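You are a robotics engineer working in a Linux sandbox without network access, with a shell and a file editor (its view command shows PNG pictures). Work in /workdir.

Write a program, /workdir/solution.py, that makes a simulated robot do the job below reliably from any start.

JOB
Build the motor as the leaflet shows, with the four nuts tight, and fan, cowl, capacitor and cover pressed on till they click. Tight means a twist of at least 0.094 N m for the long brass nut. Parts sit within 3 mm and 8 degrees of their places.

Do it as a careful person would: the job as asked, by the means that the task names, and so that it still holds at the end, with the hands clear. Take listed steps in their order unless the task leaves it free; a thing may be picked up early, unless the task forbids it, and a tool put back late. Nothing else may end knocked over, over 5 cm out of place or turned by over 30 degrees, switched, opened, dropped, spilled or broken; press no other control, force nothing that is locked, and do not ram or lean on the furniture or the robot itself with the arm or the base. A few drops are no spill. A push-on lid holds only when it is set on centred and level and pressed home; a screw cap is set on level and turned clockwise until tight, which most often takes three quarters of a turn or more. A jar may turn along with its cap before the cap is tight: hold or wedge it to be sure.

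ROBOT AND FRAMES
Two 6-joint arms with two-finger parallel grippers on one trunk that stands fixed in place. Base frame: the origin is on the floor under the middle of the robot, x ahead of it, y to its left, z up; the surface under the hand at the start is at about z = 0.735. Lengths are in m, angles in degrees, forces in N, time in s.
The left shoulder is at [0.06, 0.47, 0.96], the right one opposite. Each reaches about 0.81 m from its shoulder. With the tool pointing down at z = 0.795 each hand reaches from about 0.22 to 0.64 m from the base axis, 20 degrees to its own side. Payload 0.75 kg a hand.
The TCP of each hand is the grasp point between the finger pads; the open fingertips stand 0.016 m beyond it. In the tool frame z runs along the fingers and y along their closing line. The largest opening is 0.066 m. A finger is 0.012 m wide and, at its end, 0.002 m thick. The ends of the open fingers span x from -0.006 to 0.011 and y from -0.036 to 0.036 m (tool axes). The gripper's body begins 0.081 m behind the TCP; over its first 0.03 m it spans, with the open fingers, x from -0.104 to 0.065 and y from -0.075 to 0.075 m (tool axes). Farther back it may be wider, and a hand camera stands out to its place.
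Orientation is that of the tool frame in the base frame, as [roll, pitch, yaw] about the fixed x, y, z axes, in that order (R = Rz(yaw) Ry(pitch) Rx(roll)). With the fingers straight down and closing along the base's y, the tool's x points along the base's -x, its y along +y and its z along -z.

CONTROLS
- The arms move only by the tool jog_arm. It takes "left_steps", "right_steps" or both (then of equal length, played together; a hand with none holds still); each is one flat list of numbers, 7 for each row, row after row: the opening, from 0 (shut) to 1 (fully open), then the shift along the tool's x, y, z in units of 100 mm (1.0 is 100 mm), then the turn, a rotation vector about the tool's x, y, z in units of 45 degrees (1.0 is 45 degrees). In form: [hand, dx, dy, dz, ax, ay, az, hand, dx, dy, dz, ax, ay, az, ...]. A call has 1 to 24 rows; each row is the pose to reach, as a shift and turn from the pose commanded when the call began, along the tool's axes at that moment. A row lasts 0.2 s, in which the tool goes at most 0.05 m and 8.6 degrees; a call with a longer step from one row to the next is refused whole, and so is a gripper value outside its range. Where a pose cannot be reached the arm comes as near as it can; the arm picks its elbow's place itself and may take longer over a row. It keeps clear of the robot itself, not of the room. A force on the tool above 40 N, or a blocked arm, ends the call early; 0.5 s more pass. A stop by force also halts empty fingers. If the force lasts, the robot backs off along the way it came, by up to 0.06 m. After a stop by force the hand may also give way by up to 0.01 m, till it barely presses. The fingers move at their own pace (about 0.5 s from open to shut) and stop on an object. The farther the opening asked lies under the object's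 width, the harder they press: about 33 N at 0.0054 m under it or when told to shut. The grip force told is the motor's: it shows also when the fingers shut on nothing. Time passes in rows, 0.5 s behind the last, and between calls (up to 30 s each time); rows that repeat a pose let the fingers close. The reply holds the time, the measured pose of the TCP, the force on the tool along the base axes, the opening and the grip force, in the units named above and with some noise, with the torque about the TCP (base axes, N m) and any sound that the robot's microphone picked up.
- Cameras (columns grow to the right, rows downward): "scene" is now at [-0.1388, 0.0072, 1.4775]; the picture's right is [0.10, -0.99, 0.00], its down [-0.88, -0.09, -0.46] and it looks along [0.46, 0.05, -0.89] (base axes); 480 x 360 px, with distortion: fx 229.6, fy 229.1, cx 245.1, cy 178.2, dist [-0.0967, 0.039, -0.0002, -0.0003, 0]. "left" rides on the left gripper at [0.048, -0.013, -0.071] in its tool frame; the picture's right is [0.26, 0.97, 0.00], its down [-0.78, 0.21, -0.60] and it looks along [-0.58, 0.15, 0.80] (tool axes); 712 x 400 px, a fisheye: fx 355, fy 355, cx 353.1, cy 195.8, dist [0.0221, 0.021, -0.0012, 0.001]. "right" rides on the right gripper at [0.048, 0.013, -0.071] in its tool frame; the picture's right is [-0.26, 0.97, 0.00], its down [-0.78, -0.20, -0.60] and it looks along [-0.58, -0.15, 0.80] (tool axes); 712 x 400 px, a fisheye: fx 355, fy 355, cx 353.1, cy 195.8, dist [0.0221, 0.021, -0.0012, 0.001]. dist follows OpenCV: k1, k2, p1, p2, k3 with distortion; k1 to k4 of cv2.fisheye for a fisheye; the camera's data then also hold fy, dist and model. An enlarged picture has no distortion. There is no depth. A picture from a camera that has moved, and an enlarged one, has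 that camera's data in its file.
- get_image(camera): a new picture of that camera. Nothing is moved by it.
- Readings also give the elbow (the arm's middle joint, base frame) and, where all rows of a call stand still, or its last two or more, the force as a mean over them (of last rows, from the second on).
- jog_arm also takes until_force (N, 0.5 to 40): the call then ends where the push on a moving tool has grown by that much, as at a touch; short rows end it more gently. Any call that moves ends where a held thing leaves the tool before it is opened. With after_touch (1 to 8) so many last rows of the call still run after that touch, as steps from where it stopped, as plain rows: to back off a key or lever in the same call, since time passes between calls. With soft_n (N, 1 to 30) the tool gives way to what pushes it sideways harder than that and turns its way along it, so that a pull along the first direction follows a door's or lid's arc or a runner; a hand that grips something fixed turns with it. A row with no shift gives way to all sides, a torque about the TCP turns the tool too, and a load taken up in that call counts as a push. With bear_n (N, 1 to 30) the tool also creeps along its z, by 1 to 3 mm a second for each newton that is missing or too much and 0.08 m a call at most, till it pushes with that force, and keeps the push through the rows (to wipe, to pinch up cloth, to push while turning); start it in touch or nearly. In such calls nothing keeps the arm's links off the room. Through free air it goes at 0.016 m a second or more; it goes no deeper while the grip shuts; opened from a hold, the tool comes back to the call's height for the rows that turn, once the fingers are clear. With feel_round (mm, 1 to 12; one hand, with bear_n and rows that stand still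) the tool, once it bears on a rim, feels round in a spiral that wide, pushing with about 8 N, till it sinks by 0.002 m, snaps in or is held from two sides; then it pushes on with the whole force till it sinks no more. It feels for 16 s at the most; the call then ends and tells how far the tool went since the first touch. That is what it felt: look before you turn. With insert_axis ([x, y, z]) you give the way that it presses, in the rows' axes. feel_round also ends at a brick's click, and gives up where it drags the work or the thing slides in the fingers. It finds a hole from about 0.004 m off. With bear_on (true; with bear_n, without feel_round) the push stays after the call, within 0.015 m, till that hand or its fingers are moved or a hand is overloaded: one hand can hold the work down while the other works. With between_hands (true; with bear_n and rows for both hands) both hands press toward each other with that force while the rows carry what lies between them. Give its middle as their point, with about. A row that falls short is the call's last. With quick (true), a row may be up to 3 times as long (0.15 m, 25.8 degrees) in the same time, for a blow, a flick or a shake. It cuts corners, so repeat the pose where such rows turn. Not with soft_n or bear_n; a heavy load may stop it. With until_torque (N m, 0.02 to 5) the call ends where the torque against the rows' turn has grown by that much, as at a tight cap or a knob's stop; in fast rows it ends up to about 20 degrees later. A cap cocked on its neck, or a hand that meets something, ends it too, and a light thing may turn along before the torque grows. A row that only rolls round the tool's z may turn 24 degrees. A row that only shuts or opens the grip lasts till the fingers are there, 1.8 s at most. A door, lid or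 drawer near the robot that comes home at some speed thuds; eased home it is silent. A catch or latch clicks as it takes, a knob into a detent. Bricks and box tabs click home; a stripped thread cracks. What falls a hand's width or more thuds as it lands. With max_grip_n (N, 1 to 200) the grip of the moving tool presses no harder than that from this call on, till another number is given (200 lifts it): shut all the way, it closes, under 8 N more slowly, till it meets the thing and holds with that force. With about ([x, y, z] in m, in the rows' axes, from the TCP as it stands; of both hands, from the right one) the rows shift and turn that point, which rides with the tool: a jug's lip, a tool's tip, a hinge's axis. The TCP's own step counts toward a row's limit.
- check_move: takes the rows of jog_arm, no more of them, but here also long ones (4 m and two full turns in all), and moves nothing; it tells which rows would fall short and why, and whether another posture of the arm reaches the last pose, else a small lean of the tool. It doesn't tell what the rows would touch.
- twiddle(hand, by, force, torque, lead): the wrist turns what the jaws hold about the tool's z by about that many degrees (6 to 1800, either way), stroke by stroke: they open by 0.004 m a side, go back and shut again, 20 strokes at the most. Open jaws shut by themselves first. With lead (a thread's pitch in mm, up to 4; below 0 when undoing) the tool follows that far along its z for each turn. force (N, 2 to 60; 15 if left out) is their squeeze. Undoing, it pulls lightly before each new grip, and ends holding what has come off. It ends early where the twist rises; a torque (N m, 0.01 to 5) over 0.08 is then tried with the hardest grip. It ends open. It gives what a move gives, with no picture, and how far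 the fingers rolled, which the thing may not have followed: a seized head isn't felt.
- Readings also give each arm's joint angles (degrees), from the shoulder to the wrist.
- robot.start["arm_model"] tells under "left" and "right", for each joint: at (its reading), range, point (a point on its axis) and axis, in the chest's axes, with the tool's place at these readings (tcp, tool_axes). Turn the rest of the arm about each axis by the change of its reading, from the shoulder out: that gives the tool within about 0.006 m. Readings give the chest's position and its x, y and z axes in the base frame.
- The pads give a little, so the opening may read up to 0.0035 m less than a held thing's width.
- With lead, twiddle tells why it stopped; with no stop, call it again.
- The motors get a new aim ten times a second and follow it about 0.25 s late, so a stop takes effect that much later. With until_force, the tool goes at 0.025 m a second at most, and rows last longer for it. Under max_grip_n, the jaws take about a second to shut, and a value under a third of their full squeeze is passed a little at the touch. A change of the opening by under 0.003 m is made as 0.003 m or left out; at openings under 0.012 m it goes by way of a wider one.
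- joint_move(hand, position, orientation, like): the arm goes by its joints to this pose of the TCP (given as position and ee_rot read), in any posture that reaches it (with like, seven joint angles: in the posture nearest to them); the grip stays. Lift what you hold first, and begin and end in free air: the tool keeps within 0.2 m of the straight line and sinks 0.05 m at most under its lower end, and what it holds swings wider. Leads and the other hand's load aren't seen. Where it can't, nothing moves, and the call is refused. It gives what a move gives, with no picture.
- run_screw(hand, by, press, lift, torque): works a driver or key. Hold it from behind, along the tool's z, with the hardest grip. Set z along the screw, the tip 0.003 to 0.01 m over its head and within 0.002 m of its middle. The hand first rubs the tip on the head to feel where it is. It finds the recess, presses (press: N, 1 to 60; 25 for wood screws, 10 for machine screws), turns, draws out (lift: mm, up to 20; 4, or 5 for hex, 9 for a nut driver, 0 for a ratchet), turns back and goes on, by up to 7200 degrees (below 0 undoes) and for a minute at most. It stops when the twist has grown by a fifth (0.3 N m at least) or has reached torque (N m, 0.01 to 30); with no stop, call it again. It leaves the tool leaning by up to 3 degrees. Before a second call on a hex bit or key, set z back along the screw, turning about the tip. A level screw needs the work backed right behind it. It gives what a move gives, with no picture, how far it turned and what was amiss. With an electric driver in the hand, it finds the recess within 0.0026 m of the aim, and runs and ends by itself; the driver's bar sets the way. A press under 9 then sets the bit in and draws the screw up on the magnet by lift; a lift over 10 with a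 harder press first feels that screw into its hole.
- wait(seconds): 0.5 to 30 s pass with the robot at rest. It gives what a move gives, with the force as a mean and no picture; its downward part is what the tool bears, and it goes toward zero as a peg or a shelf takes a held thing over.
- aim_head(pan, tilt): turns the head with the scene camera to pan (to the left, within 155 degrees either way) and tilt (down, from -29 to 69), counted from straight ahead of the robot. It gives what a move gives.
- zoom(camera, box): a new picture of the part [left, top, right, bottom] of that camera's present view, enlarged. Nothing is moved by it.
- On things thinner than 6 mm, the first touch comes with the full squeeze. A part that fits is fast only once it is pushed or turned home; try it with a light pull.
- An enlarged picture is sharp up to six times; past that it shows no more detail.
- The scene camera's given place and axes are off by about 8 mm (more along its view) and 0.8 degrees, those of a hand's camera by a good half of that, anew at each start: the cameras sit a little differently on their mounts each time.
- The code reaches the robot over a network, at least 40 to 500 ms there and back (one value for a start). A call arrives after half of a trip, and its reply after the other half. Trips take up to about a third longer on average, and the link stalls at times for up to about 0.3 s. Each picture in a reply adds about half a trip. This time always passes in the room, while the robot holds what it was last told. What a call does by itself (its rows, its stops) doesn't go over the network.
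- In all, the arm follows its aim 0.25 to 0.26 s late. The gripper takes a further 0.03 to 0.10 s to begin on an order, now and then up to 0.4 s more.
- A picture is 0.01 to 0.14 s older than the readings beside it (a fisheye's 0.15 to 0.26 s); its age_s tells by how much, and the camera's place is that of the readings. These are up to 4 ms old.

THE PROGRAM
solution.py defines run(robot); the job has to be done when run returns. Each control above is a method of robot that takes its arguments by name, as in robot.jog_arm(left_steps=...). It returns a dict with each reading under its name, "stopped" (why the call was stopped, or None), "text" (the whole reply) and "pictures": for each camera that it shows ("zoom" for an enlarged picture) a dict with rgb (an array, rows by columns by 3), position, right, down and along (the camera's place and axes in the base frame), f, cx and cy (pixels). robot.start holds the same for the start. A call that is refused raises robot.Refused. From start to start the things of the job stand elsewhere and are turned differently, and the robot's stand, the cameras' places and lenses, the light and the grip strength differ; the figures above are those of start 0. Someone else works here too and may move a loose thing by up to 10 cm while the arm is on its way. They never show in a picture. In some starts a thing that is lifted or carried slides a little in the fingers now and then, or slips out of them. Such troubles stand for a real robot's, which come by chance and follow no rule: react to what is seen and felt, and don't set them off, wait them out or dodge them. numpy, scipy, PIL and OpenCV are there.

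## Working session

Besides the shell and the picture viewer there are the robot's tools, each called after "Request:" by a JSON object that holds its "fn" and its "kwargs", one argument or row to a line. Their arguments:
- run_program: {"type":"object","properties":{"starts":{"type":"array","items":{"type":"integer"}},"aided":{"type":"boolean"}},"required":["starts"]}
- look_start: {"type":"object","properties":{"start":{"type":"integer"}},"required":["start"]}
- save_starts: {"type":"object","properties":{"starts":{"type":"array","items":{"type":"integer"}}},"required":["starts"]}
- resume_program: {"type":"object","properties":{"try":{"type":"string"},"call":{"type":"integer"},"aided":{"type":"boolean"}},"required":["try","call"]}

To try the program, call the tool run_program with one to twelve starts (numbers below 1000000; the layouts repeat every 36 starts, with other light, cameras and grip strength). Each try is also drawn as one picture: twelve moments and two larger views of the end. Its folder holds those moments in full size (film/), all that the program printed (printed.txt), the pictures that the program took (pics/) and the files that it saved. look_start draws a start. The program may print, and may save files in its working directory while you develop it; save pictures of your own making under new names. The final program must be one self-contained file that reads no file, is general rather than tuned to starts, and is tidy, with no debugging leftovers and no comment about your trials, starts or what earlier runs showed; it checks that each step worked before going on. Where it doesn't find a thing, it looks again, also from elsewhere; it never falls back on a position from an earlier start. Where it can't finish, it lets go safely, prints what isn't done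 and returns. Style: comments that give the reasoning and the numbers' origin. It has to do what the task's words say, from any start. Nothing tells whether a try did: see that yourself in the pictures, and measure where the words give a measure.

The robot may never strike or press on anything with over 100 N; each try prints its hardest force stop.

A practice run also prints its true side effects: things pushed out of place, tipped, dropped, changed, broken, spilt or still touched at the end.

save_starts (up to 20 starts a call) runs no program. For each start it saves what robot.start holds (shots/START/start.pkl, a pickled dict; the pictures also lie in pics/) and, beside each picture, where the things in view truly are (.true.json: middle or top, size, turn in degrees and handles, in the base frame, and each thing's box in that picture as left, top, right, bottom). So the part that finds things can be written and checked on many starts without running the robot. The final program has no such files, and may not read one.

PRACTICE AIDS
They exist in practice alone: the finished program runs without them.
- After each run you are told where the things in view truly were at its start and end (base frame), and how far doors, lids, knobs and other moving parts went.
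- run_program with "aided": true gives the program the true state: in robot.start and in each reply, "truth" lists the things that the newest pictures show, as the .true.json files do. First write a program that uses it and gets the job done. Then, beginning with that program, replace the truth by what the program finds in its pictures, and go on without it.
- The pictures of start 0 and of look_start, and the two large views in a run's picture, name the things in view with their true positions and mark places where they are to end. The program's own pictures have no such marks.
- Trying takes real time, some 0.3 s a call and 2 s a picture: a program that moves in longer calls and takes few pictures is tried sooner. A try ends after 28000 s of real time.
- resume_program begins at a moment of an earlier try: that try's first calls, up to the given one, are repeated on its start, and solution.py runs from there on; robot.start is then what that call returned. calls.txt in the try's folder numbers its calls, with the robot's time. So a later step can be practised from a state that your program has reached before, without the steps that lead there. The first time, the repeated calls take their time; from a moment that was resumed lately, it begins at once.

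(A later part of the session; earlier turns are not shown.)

```bash
cd /workdir && ls && wc -l src/*.py && cat build.py && cat devlog.py
```

```text
an1.py
an10.py
an11.py
an2.py
an3.py
an4.py
an5.py
an6.py
an7.py
an8.py
an9.py
ba0.py
ba1.py
base1.py
build.py
ci.py
dev.py
devlog.py
ed.py
ef.py
exp1.py
exp10.py
exp2.py
exp3.py
exp4.py
exp5.py
exp6.py
exp7.py
exp8.py
exp9.py
fing.py
kerr.py
kfit.py
kfit2.py
kin.py
lib0.py
mock.py
mont.py
parts1.py
pics
plant.py
plant2.py
plant3.py
pr.sh
prof.py
runs
sagfit.py
setup0.py
shots
showv.py
solution.py
src
src_v1
src_v2
src_v3
src_v4
st2.py
start0
stiff.py
surv.py
tmp
   128 src/m1_geom.py
   291 src/m2_vision.py
   181 src/m3_shapes.py
   305 src/m4_arm.py
   554 src/m5_plan.py
   190 src/m6_find.py
    92 src/m7_setup.py
   227 src/m8_look.py
   351 src/m9_a_fit.py
   143 src/m9_b_job.py
  2462 total
"""python3 build.py [exp.py ...] [RUN:checkpoint]: concatenates src modules (+ dev logging, an experiment, a saved state) into solution.py"""
import glob,sys,pickle,re
t='\n\n\n'.join(open(f).read().strip('\n') for f in sorted(glob.glob('/workdir/src/m[0-9]_*.py')))+'\n'
if len(sys.argv)>1:
    t+='\n\n'+open('/workdir/devlog.py').read()+'\nSTATE=None\n'
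    for f in sys.argv[1:]:
        if ':' in f:
            run,name=f.split(':'); d=glob.glob(f'/workdir/runs/{run}*')[-1]; log,notes=pickle.load(open(d+'/log.pkl','rb'))
            i,_,k=[n for n in notes if n[1]=='checkpoint' and n[2]['name']==name][-1]
            L=[l for l in open(d+'/calls.txt') if re.match(r'\s*\d',l)]; off=len(L)-(len(log)-1)
            print(d.split('/')[-1],'log index',i,'time',log[i][2]['time_s'],'->',L[i+off-1][:100].strip())
            t+=f"\nSTATE={k['state']!r}\n"
        elif '=' in f: t+='\n'+f+'\n'
        else: t+='\n\n'+open(f).read()
open('/workdir/solution.py','w').write(t); compile(t,'s','exec'); print(len(t.split('\n')),'lines')
import pickle, time, traceback, os, base64, zlib
np.set_printoptions(precision=2, suppress=True, linewidth=200)
def d6(d): return f"{d[:3]*1000} {np.degrees(d[3:])}"
class Log:
    def __init__(s, robot): s.r=robot; s.log=[('start',{},robot.start)]; s.start=robot.start; s.Refused=robot.Refused; s.notes=[]; s.truth={}
    def __getattr__(s, n):
        def f(**k):
            t0=time.time(); rep=getattr(s.r,n)(**k); keep=dict(rep); keep['real']=time.time()-t0
            if rep.get('pictures'): keep['pictures']={c:{a:b for a,b in p.items() if a!='rgb'} for c,p in rep['pictures'].items()}
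            s.log.append((n,k,keep)); return rep
        return f
    def note(s, tag, **k): s.notes.append((len(s.log)-1,tag,k))
    def save(s): pickle.dump((s.log,s.notes),open('log.pkl','wb'))
def _globals_by_id(): return {id(v):k for k,v in globals().items() if isinstance(v,(Kind,Shape,Goal,type)) or callable(v)}
def freeze(obj):
    import io; names=_globals_by_id()
    class P(pickle.Pickler):
        def persistent_id(s,o):
            if isinstance(o,Log): return ('robot',)
            if isinstance(o,(Kind,Shape)) and id(o) in names: return ('g',names[id(o)])
            if isinstance(o,type) and o.__module__==Kind.__module__: return ('g',o.__name__)
            if isinstance(o,np.ndarray) and o.ndim==3 and o.size>50000: return ('z',o.shape,str(o.dtype))
            if isinstance(o,dict) and 'truth' in o: return ('d',pickle.dumps({k:v for k,v in o.items() if k not in('truth','pictures')}))
        def reducer_override(s,o):
            if type(o).__module__==Kind.__module__ and not isinstance(o,type): return (object.__new__,(type(o),),o.__dict__)
            return NotImplemented
    b=io.BytesIO(); P(b,2).dump(obj); return base64.b64encode(zlib.compress(b.getvalue())).decode()
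def thaw(text,robot):
    import io
    class U(pickle.Unpickler):
        def persistent_load(s,p): return robot if p[0]=='robot' else globals()[p[1]] if p[0]=='g' else np.zeros(p[1],p[2]) if p[0]=='z' else pickle.loads(p[1])
    return U(io.BytesIO(zlib.decompress(base64.b64decode(text)))).load()
def checkpoint(robot,name,obj):
    robot.wait(seconds=0.5); robot.note('checkpoint',name=name,state=freeze(obj)); robot.save()
def run(robot):
    t0=time.time(); c0=time.process_time(); robot=Log(robot)
    try: main(robot)
    except Exception: print(traceback.format_exc()); say(traceback.format_exc()[-300:])
    robot.save(); say('calls',len(robot.log),'real %.0f cpu %.0f'%(time.time()-t0,time.process_time()-c0))
import builtins
_out=open('out.txt','w')
def print(*a,**k): builtins.print(*a,file=_out,flush=True)
def say(*a): print(*a); builtins.print(*a)

def describe(pl):
    T=pl.tool(0)
    return (f"{pl.part.kind.name} {pl.arm.side} lean {pl.grasp.lean/DEG:.0f} head {np.degrees(np.arctan2(-T[0,1],T[1,1])):.0f} cost {pl.cost:.1f}"+(f" drag {pl.drag/MM}" if pl.drag is not None and pl.drag.any() else '')
            +' above'*pl.from_above+(f" -> spot {pl.goal.at/MM} lying {pl.goal.lying} tilt {tilt_of(pl.R)/DEG:.0f}" if isinstance(pl.goal,Spot) else '')+(' ahead %.1f'%(pl.grasp.style[2]/MM) if pl.grasp.style[2] else ''))
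```

```bash
cd /workdir && cat src/m9_a_fit.py
```

```text
# ---------------------------------------------------------------- taking parts up and putting them in

HOVER = 28 * MM  # how far above its work a hand waits and looks


class Fitter(Workshop):
    """Takes parts up and puts them in. A hand's `plan` tells how it holds its load and where that is to go."""

    def inspect(self, arm, part, T=None):
        """Look at a part; if there is room, from just where the tool will go in to take it at T."""
        roomy = T is not None and self.bench.room(apply(backed(T, LOOK_FROM), hand_points(arm.JAWS))) > 8 * MM
        q = arm.posture(backed(T, LOOK_FROM)) if roomy else viewpoint(self.bench, arm, part)
        if q is None:
            raise Trouble(f"the {arm.side} hand cannot look at the {part.kind.name}")
        self.park(self.other(arm))
        self.shape_hand(arm, arm.JAWS)
        self.move(arm, q)
        self.locate(arm, part)

    def grip(self, plan, T, way):
        """Close the hand on a part, with the tool at T, coming from the direction `way`."""
        arm, part, grasp = plan.arm, plan.part, plan.grasp
        arm.close_in(T, grasp.pad, way, 1.1 * MM, depth_counts=1)
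        if 0 < grasp.height < 1 * MM:  # for a thin ring on the tray, the fingertips have to be right down
            arm.bear(grasp.pad, 2)
        arm.set_jaws(0, max_grip_n=part.kind.squeeze)
        print("   grip", d6(difference(inverse(T) @ arm.tool, np.eye(4))), "width %.1f force %.1f" % (arm.width / MM, arm.reading("finger_force")))  # DEV
        if abs(arm.width - grasp.width) > 4 * MM:
            raise Trouble(f"the fingers missed the {part.kind.name}")
        slip = inverse(arm.tool) @ T
        slip[1, 3] -= apply(slip, grasp.pad)[1]  # the jaws centre it between them
        arm.load, arm.plan, arm.held, arm.gripped = part, plan, slip @ inverse(grasp.tool), arm.width

    def take(self, plan):
        arm, grasp = plan.arm, plan.grasp
        T = plan.pick
        way = UP if plan.from_above else -T[:3, 2]
        self.park(self.other(arm))
        self.shape_hand(arm, grasp.wide)
        if np.linalg.norm(apply(arm.tool, grasp.pad) - apply(T, grasp.pad) - 40 * MM * way) > 15 * MM or arm.tool[:3, 1] @ T[:3, 1] < 0.98:
            self.move(arm, arm.posture(shifted(T, 30 * MM * way)))
        self.grip(plan, T, way)
        T = arm.tool
        if plan.drag.any():
            arm.glide(shifted(T, 12 * MM * UP), 6 * MM)
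            arm.glide(shifted(T, plan.drag + 15 * MM * UP), 10 * MM)
        arm.glide(shifted(T, plan.drag + 30 * MM * UP), 6 * MM, hold=1)

    def sight_load(self, plan, at_motor=True):
        """Measure how the load sits in the fingers; returns how far that is from what was thought."""
        arm, part, kind = plan.arm, plan.part, plan.part.kind
        expected = part.pose = arm.tool @ arm.held
        views, doubt = self.views_of(part, self.eyes if at_motor else [arm], at_motor), spread(1.5, 1.5, 2, 2)
        slid = [seek(view, kind.shape, [expected], 7 * MM, 0.6 * MM, level=False)[0] for view in views]
        T, agree = self.measure(part, views, doubt, [expected] + slid)
        if agree < 0.6:  # it may have swung about the line between the pads
            pad = arm.tool @ pose(plan.grasp.pad)
            swung = [pad @ pose(R=rot_y(a * DEG)) @ inverse(pad) @ expected for a in range(-45, 46, 5)]
            T, agree = self.measure(part, views, doubt, [T] + [seek(view, kind.shape, swung, 10 * MM, 0.6 * MM, level=False)[0] for view in views])
        # The jaws cannot tell a thing as thin as a fan's blade from nothing.
        if arm.gripped < 2 * MM and agree < (0.45 if arm.width < 0.4 * MM else 0.25):
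            arm.lose_load()
        if agree > 0.35:
            part.pose, arm.held = T, inverse(arm.tool) @ T
        plan.grasp = copy.copy(plan.grasp)
        plan.grasp.tool = inverse(arm.held)
        return departure(kind, part.pose, expected)

    def plan_load(self, arm, goal, afresh=False):
        """Where to take the load, as it truly sits in the fingers: where it was to go if possible, else to a free spot."""
        old, part = arm.plan, arm.load
        moved = self.sight_load(old, at_motor=False)

        def plan_to(target):
            return plan_placing(self.bench, arm, part, old.grasp, target)

        plan = Plan(np.inf) if afresh else plan_to(old.goal) or (old if moved < 3 * MM else Plan(np.inf))
        for onward in (goal if goal and goal.kind is part.kind else None, None):
            plan = plan or plan_via_spot(self.bench, self.arms, part, onward, plan_to)
        if not plan:  # it is set down as it hangs
            at = min(free_spots(self.bench, part, [arm]), key=lambda at: np.linalg.norm(at - part.middle[:2]), default=part.middle[:2])
            plan = Plan(0, part, Spot(part.kind, at, lies(part.pose), None), arm, old.grasp, part.pose[:3, :3])
        arm.plan = plan
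        return plan

    def fetch(self, goal, afresh):
        """Get a part for a goal into a hand in such a way that it can be put there; returns the plan for that.

        With `afresh`, a part that is already held is set down and taken anew.
        """
        seen = []
        for _ in range(16):
            for arm in self.arms:
                if arm.load:
                    plan = self.plan_load(arm, goal, afresh)
                    print("  carry", describe(plan))  # DEV
                    if plan.goal is goal:
                        return plan
                    self.set_aside(plan)
                    seen = []
            parts, afresh = self.bench.loose(goal.kind), False
            plan = (plan_job(self.bench, self.arms, [part for part, _ in seen[-1:] if part in parts], goal)
                    or plan_job(self.bench, self.arms, parts, goal))
            if plan: print("  plan t=%.0f" % self.link.readings["time_s"], describe(plan))  # DEV
            unseen = [part for part in parts if all(part is not other for other, _ in seen)]
            if (plan.part, plan.arm) in seen:
                self.take(plan)
            elif plan:
                self.inspect(plan.arm, plan.part, None if plan.from_above else plan.pick)
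                seen.append((plan.part, plan.arm))
            elif unseen:  # that there is no grasp may be due to a badly known pose
                seen.append((unseen[0], self.by_reach(unseen[0].middle)[0]))
                self.inspect(*seen[-1][::-1])
            else:
                break
        raise Trouble(f"no {goal.kind.name} is to be {'had' if self.bench.loose(goal.kind) else 'seen'}")

    def height(self, plan):
        """The height of the part's foot, going by the hand."""
        return (apply(plan.arm.tool, plan.grasp.pad) - apply(plan.tool(0), plan.grasp.pad))[2]

    def sink(self, plan, T, floor):
        """Go straight down from T, where a fine approach has ended, till the part's foot is at the height `floor` or
        the hand is held up; returns whether it got there."""
        arm = plan.arm
        top = now = self.height(plan)
        gone, free = 0.0, arm.borne
        while now - floor > 0.6 * MM:
            # The arm gives about 1 mm for 1.7 N, so 6 mm at a time cannot build up much force unnoticed.
            step = np.clip(now - floor + 0.5 * MM, 2 * MM, 6 * MM)
            arm.run_along(T, -UP, np.linspace(gone, gone + step, 4) / MM)
            gone, before, now = gone + step, now, self.height(plan)
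            print("    sink", apply(inverse(self.bench.base) @ arm.tool @ inverse(plan.grasp.tool), np.zeros(3)) / MM, "short %.1f" % ((gone - top + now) / MM), arm.reading("contact_force"))  # DEV
            free = min(free, arm.borne)
            if before - now > 0.6 * step:
                top = now + gone
            elif gone - (top - now) > (3 if arm.borne > free + 4 else 6.5) * MM:
                return False
        return True

    def let_go(self, plan):
        arm = plan.arm
        arm.load = None
        arm.set_jaws(plan.grasp.loose)
        self.link.call("wait", seconds=0.5)
        arm.glide(shifted(arm.tool, 25 * MM * UP), 6 * MM, hold=1)

    def set_aside(self, plan):
        arm, spot = plan.arm, plan.goal
        self.park(self.other(arm))
        self.move(arm, arm.posture(plan.tool(spot.clear)))
        self.sight_load(plan, at_motor=False)
        T = plan.tool(4 * MM)
        arm.close_in(T, plan.grasp.pad, within=3 * MM)
        self.sink(plan, T, -2 * MM)
        arm.bear(plan.grasp.pad, 0)
        plan.part.pose = spot.rest(plan.R)
        self.let_go(plan)

    def bring(self, plan, z, sweep=0.0):
        """Take the hand to a little above where it has its part at the height z, and the other hand's camera to watch."""
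        arm, part, goal = plan.arm, plan.part, plan.goal
        above = plan.tool(max(goal.clear, z + HOVER))
        q = arm.posture(above)
        if self.meets_other(arm, q) or self.meets_other(arm, arm.posture(plan.tool(z, sweep))):
            self.park(self.other(arm))
        self.move(arm, q)
        self.track_motor(arm)
        if goal.clear > z + HOVER + 8 * MM:
            arm.glide(plan.tool(z + HOVER), 8 * MM)
        if arm.load:
            part.pose = goal.pose(z, plan.R)
        self.watch(arm, part, [plan.tool(z), plan.tool(z, sweep), plan.tool(goal.home, sweep / 2), above])

    def lean_of(self, goal):
        """How far the top of the part at a goal stands beside its place."""
        if goal is None or self.gap(goal) is None:
            return np.zeros(3)
        return (apply(goal.part.pose, goal.kind.height * UP) - goal.pose(0)[:3, 3]) * [1, 1, 0]

    def lower(self, plan):
        """Lower the load into its place, as far as it goes without force."""
        arm, part, goal = plan.arm, plan.part, plan.goal
        # If it is held up again and again, the aim is tried a little to each side.
        nudges = [np.array([x, y, 0]) * MM for x, y in ((0, 0), (0, 0), (1, 0), (-1, 0), (0, 1), (0, -1))]
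        attitude, slid = plan.tool(0)[:3, :3], self.sight_load(plan)
        aim = self.lean_of(goal.onto)
        for attempt in range(9):
            if slid > 4 * MM or np.linalg.norm(rot_vector(plan.tool(0)[:3, :3] @ attitude.T)) > 6 * DEG:
                raise Trouble(f"the {part.kind.name} has shifted in the fingers")
            T = shifted(plan.tool(max(goal.entry + 2.5 * MM, goal.release)), aim + nudges[0])
            arm.close_in(T, arm.held[:3, 3])
            slid = self.sight_load(plan)
            if np.linalg.norm((part.pose[:3, 3] - goal.pose(0)[:3, 3] - aim - nudges[0])[:2]) > goal.within + 0.15 * attempt * MM:
                continue
            down = self.sink(plan, T, goal.release)
            if self.height(plan) < goal.caught or down:
                if goal.release == goal.home or not down:
                    arm.bear(plan.grasp.pad, 0)
                return
            arm.glide(plan.tool(goal.entry + HOVER), 6 * MM)
            nudges, slid, aim = nudges[1:] + nudges[:1], self.sight_load(plan), self.lean_of(goal.onto)
        raise Trouble(f"the {part.kind.name} does not go in")

    def insert(self, plan):
        part, goal = plan.part, plan.goal
        self.bring(plan, goal.entry)
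        self.link.clicked = False
        try:
            self.lower(plan)
        except Trouble as trouble:
            if plan.arm.load:
                raise
            print(trouble)  # right over its place, so it may well have fallen in
        part.pose = goal.pose(np.clip(self.height(plan), goal.home, max(goal.entry, goal.release)), plan.R)
        goal.part, goal.plan, part.fitted = part, plan, True
        self.let_go(plan)

    def gap(self, goal):
        """How far the part that has been let go at a goal stands above its place; None if it is not seen there."""
        part, kind, before = goal.part, goal.kind, goal.part.pose
        if not self.eyes:
            self.gather_round(part)
        R, top = rot_z(yaw_of(inverse(goal.site) @ before)), max(before[2, 3], goal.home) + 3 * MM
        guesses = [goal.pose(z, R @ rot_z(spin)) for z in np.linspace(goal.home, top, 2 + int((top - goal.home) / (2.5 * MM)))
                   for spin in (turns(kind, 2.5 * MM) if kind in (NUT, FAN) else [0])]
        part.pose = goal.pose((before[2, 3] + goal.home) / 2)
        views = self.views_of(part, self.eyes)
        part.pose = goal.pose(before[2, 3] if kind is NUT else goal.home)
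        T, agree = self.measure(part, views, spread(0.6, 2, 3, 8), guesses)
        there = agree > 0.48 and np.linalg.norm((T - goal.pose(0))[:2, 3]) < 3.5 * MM and T[2, 3] > goal.home - 1.5 * MM
        part.pose = T if there else before
        return T[2, 3] - goal.home + kind.radius * max(0, tilt_of(T) - 2 * DEG) if there else None

    def reach_for(self, goal, grasp_at, sweep=0.0):
        """Bring an empty hand to above the part that stands at a goal; returns the plan."""
        z = max(goal.part.pose[2, 3], goal.home)
        for heights in ([z, goal.home], [z]):
            plans = [plan_touch(self.bench, [arm], goal, grasp_at, heights, sweep) for arm in self.arms]
            plan = min(plans, key=lambda plan: plan.cost - 0.5 * (plan.arm in self.eyes[:1]))
            if plan:
                print("  touch t=%.0f" % self.link.readings["time_s"], describe(plan))  # DEV
                self.shape_hand(plan.arm, plan.grasp.loose)
                self.bring(plan, z, sweep)
                return plan
        raise Trouble(f"no hand can get at the {goal.kind.name} on the motor")

    def tamp(self, goal, width, most):
        """Press on a part's top with the fingertips, harder and harder, up to `most` newtons or a click."""
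        plan = self.reach_for(goal, lambda lean: Tamp(goal.kind, lean, width))
        arm, pad, force = plan.arm, plan.grasp.pad, 6.0
        T = plan.tool(max(goal.part.pose[2, 3], goal.home) + 3.5 * MM)
        arm.close_in(T, pad, within=0.9 * MM)
        self.sink(plan, T, goal.home - 1 * MM)
        for _ in range(9):
            arm.bear(pad, force)
            print("    press %.0f" % force, (apply(arm.tool, pad) - apply(plan.tool(goal.home), pad)) / MM, arm.reading("contact_force"))  # DEV
            astray = self.height(plan) < goal.home - 3 * MM or np.linalg.norm((apply(arm.tool, pad) - apply(T, pad))[:2]) > 5 * MM
            if self.link.clicked or astray or arm.borne > most - 1.5:
                break
            force = min(force + np.clip(most - arm.borne, 2, 6), most + 5)
        arm.bear(pad, 0)
        arm.glide(shifted(arm.tool, 25 * MM * UP), 6 * MM, hold=1)
        self.shape_hand(arm, max(width, 30 * MM))

    def strayed(self, goal):
        """Does a part that is not seen at its goal turn up somewhere on the bench?"""
        part, missing = goal.part, self.bench.missing(goal.kind)
        self.bench.parts.remove(part)
        try:
            self.survey()
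        finally:
            if self.bench.missing(goal.kind) > missing:
                self.bench.parts.append(part)
            else:
                goal.part = None
        return goal.part is None

    def seat(self, goal):
        """See to it that the part which has been let go at a goal is home."""
        # Push fits go home under 24 N at most, and the force reading is off by some newtons; the others only slide.
        presses = list(zip(itertools.cycle(goal.tamps), (31, 35) if goal.clicks else (12, 20)))
        while not (goal.clicks and self.link.clicked):
            gap = self.gap(goal)
            if not goal.clicks and gap is not None and gap < goal.slack:
                break
            if presses:
                width, force = presses.pop(0)
                self.tamp(goal, width * MM, force)
            elif gap is None and self.strayed(goal):
                raise Trouble(f"the {goal.kind.name} has not stayed in its place")
            elif goal.clicks or (gap or 0) > 2.6 * MM:
                goal.stuck = True
                raise Trouble(f"the {goal.kind.name} is stuck short of its place")
            else:
                break
        for done in filter(None, (goal, goal.onto)):
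            z = done.part.pose[2, 3] if done.kind is NUT else done.home
            done.part.pose = done.pose(z, done.plan.R if done.fold else rot_z(yaw_of(inverse(done.site) @ done.part.pose)))

    def extract(self, goal):
        """Take a stuck part out again, the way that it went in."""
        plan, part = goal.plan, goal.part
        arm, z, goal.stuck = plan.arm, part.pose[2, 3], False
        self.shape_hand(arm, plan.grasp.loose)
        self.bring(plan, z)
        self.grip(plan, plan.tool(z), UP)
        arm.load, free = None, arm.borne
        arm.glide(shifted(arm.tool, 6 * MM * UP), 2 * MM)
        if free - arm.borne > part.kind.weight + 8:
            arm.bear(plan.grasp.pad, 0)
            raise Trouble(f"the {goal.kind.name} does not come out with a light pull")
        arm.load, goal.part, part.fitted = part, None, False
        arm.glide(plan.tool(goal.entry + HOVER), 4 * MM)

    def free_hands(self):
        for arm in self.arms:
            if not arm.load and arm.opening == 0:
                arm.set_jaws(arm.width + 6 * MM)
                self.link.call("wait", seconds=0.5)
            self.withdraw(arm, self.bulk(arm))

    def persist(self, work):
        """Do a piece of work; after a mishap get the hands clear, look at the bench and try again."""
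        for attempt in range(8):
            try:
                if attempt:
                    self.free_hands()
                    if attempt % 2 == 0 or not any(arm.load for arm in self.arms):
                        self.survey()
                return work(attempt)
            except Trouble as trouble:
                print(f"{trouble}; trying again")
                last = trouble
        raise last

    def put_in(self, goal, attempt):
        if goal.stuck:
            self.extract(goal)
        if goal.part is None:
            self.insert(self.fetch(goal, afresh=attempt % 3 == 2))
        self.seat(goal)

    def stand_down(self):
        """Set down what is held, and draw both hands back."""
        self.free_hands()
        for arm in self.arms:
            if arm.load:
                self.set_aside(self.plan_load(arm, None, afresh=True))
        for arm in self.eyes[::-1] + self.arms:
            self.park(arm)
```

```bash
cd /workdir && cat src/m9_b_job.py; cat tmp/ma.txt | tail -30
```

```text
# ---------------------------------------------------------------- the nuts

FLAT = 60 * DEG
LEAD = 1 * MM / 6  # what a nut sinks for each flat: the M6 thread has a pitch of 1 mm


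class Mechanic(Fitter):
    """Also runs the nuts down, a flat at a time: over the motor a hand has to lean, so its wrist cannot spin them."""

    def stroke(self, plan, z, sinks, steps):
        """Take a new grip on the nut at the height z and turn it on, while the hand `sinks`; returns whether it resisted.

        A nut that resists wedges the jaws apart. For that its corners need the grip force (about 33 N) times a flat's
        length (7.45 mm): some 0.25 N m, well over the 0.094 N m that are asked for. The turn is made in several
        `steps`, so that it stops there: once past the corners, the jaws would twist the nut back.
        """
        arm = plan.arm
        path = [arm.posture(plan.tool(z - sinks * min(1, 3 * share), share * FLAT)) for share in np.linspace(0, 1, 9)]
        back = arm.aims_for(path[:plan.turned][::-1] or path[:1], path[plan.turned])
        aims = [arm.aim] + back + back[-1:] * 2
        arm.drive(aims, [plan.grasp.loose / arm.JAWS] * (len(aims) - 1) + [0], max_grip_n=NUT.squeeze)
        narrowest, plan.turned = arm.width, 0
        if not 10 * MM < narrowest < 16 * MM:
            raise Trouble("the fingers missed the nut")
        widths = [narrowest]  # DEV
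        for aims in np.array_split(arm.aims_for(path[1:], path[0]), steps):
            arm.drive(aims)
            plan.turned += len(aims)
            widths.append(arm.width)  # DEV
            if arm.width > narrowest + 0.45 * MM:
                break
            narrowest = min(narrowest, arm.width)
        print("    stroke z %.1f" % (z / MM), np.array(widths) / MM, (apply(arm.tool, plan.grasp.pad) - apply(plan.tool(z), plan.grasp.pad)) / MM, arm.reading("contact_force"), arm.reading("ft_torque"))  # DEV
        return arm.width > narrowest + 0.45 * MM

    def nut_height(self, goal, expected):
        """The height of a nut's foot as the cameras see it, or else as expected."""
        goal.part.pose = goal.pose(expected, rot_z(yaw_of(inverse(goal.site) @ goal.part.pose)))
        return expected if self.gap(goal) is None else goal.part.pose[2, 3]

    def run_down(self, goal, snug=False):
        """Turn a nut till it is tight, or if only `snug` till it is nearly down; returns how many strokes that took."""
        def wrench(lean):
            grasp = Grasp(NUT, 0, lean, 12.9 * MM, 0, NUT.grip)
            grasp.loose = grasp.width + 8 * MM  # the corners pass with 3 mm to spare on each side
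            return grasp

        plan = self.reach_for(goal, wrench, FLAT)
        z, strokes, stalled = self.nut_height(goal, goal.part.pose[2, 3]), 0, 0
        plan.arm.close_in(plan.tool(z), plan.grasp.pad, within=0.8 * MM)
        tight = False
        while not tight and not (snug and z < goal.home + 0.75 * MM):
            near = z < goal.home + 1.1 * MM and not snug
            count = 8 if near else int(np.clip(round((z - goal.home - (0.6 if snug else 0.9) * MM) / LEAD), 1, 12))
            start = z
            for _ in range(count):
                # Till the thread has caught, the hand bears on it with a few newtons.
                starting = z > goal.home + 4 * MM and (stalled or strokes < 4)
                tight = self.stroke(plan, z, 2 * MM if starting else LEAD, 4 if near or stalled else 1)
                strokes, z = strokes + 1, max(z - LEAD, goal.home)
                if tight:
                    break
            seen = self.nut_height(goal, z)
            stalled = stalled + 1 if near or seen > z + 0.6 * (start - z) + 0.3 * MM else 0
            z = seen if stalled else (z + seen) / 2
            goal.part.pose[2, 3] = z
            if z > goal.home + 2.6 * MM and (stalled > 1 or stalled and tight):
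                goal.stuck = True
                raise Trouble("a nut does not run down its rod")
            tight &= z < goal.home + 2.6 * MM
            if stalled > 3 and not tight:
                raise Trouble("a nut does not get tight")
        self.let_go(plan)
        return strokes

    def screw_on(self, goal, attempt, snug=False):
        if goal.stuck or goal.part is None or attempt:
            self.put_in(goal, attempt)
        return self.run_down(goal, snug)

    def fit_nuts(self, goals):
        """Fit the four nuts, crosswise.

        A nut that is tightened alone tips the end shield over the stator's rim. So the first one waits just above its
        washer till the opposite one is tight. Then all are gone over, till four in a row no longer turn.
        """
        first, opposite, *others = goals
        self.persist(lambda attempt: self.screw_on(first, attempt, snug=True))
        firm = 0
        for goal in [opposite, first, *others] * 4:
            strokes = self.persist(lambda attempt: self.screw_on(goal, attempt))
            print("nut done in", strokes, "strokes t=%.0f" % self.link.readings["time_s"])  # DEV
            firm = firm + 1 if strokes <= 1 else 1
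            if firm == 4:
                break


# ---------------------------------------------------------------- the job

def leaflet(site):
    """The leaflet's steps after the base, each as its name and its goals. The heights follow from the parts' sizes."""
    rods = [rectangle(ROD, ROD, 0)[k][:2] for k in (0, 2, 1, 3)]
    rotor = Goal(site, ROTOR, (0, 0), 147, 59, 17.3, 17.3, caught=45, slack=2.5, tamps=[0])
    return [
        ("wave spring", [Goal(site, SPRING, (0, 0), 147, 53, 56.5, 41.9, slack=3, tamps=[17])]),
        ("lower bearing", [Goal(site, BEARING, (0, 0), 147, 51.2, 48, 43.3, tamps=[15])]),
        ("stator", [Goal(site, STATOR, (0, 0), 147, 46.75, 41.65, 41.65, slack=2.2, tamps=[55])]),
        ("rotor", [rotor]),
        ("upper bearing", [Goal(site, BEARING, (0, 0), 172, 144, 103.3, 103.3, tamps=[15], onto=rotor)]),
        ("top end shield", [Goal(site, SHIELD, (0, 0), 165, 135, 103.6, 103.6, caught=124, fold=4, tamps=[30])]),
        # A held washer catches in the thread, but one that falls onto the rod's tip centres itself.
        ("washers", [Goal(site, WASHER, rod, 160, 131.9, 135.5, 119.5, within=0.6, slack=2, tamps=[8.5]) for rod in rods]),
        ("nuts", [Goal(site, NUT, rod, 160, 131.9, 127.6, 121.65, slack=8, tamps=[0]) for rod in rods]),
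        ("slinger ring", [Goal(site, SLINGER, (0, 0), 172, 143.5, 127.4, 127.4, slack=1.5, tamps=[12.5])]),
        ("fan", [Goal(site, FAN, (0, 0), 172, 143.5, 138, 133.2, caught=142, tamps=[0], clicks=True)]),
        ("cowl", [Goal(site, COWL, (0, 0), 172, 147, 121, 119.65, tamps=[20, 55], clicks=True)]),
        ("cover", [Goal(site, COVER, BOX, 64, 34, 33, 27.6, fold=2, tamps=[20], clicks=True)]),
        ("capacitor", [Goal(site, CAPACITOR, CUP, 58, 27.85, 13, 7.8, tamps=[8], clicks=True)])]


def run(robot):
    try:
        mechanic = Mechanic(robot)
    except Trouble as trouble:
        print(f"Nothing is done: {trouble}.")
        return
    steps = leaflet(mechanic.bench.base)
    try:
        mechanic.persist(lambda attempt: attempt or mechanic.survey())
        while steps:
            goals = steps[0][1]
            if goals[0].kind is NUT:
                mechanic.fit_nuts(goals)
            else:
                for goal in goals:
                    mechanic.persist(lambda attempt: mechanic.put_in(goal, attempt))
            steps.pop(0)
    except Trouble as trouble:
        print(f"Not done: {', '.join(name for name, _ in steps)} ({trouble}).")
    try:
        mechanic.stand_down()
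    except Trouble as trouble:
        print(f"The hands are not clear: {trouble}.")
== 2 3 [0.44 0.1 ] sim 414 s, calls 131, pics 41, cpu 31, arms apart 60 at 211
no rotor is to be had; trying again
no rotor is to be had; trying again
no rotor is to be had; trying again
no rotor is to be had; trying again
no rotor is to be had; trying again
no rotor is to be had; trying again
no rotor is to be had; trying again
no rotor is to be had; trying again
Not done: rotor, upper bearing, top end shield, washers, nuts, slinger ring, fan, cowl, cover, capacitor (no rotor is to be had).
== 2 6 [0.49 0.  ] sim 2763 s, calls 1123, pics 277, cpu 137, arms apart 36 at 2630
  plan t=203 stator left lean 75 head 0 cost 16.7 drag [-96.32  71.57   0.  ]
no clear way for the left hand; trying again
no clear way for the left hand; trying again
  plan t=2629 capacitor right lean 35 head 75 cost 6.5 -> spot [-130.    0.] lying False tilt 8
  carry capacitor right lean 35 head 75 cost 4.4 -> spot [-130.    0.] lying False tilt 8
```

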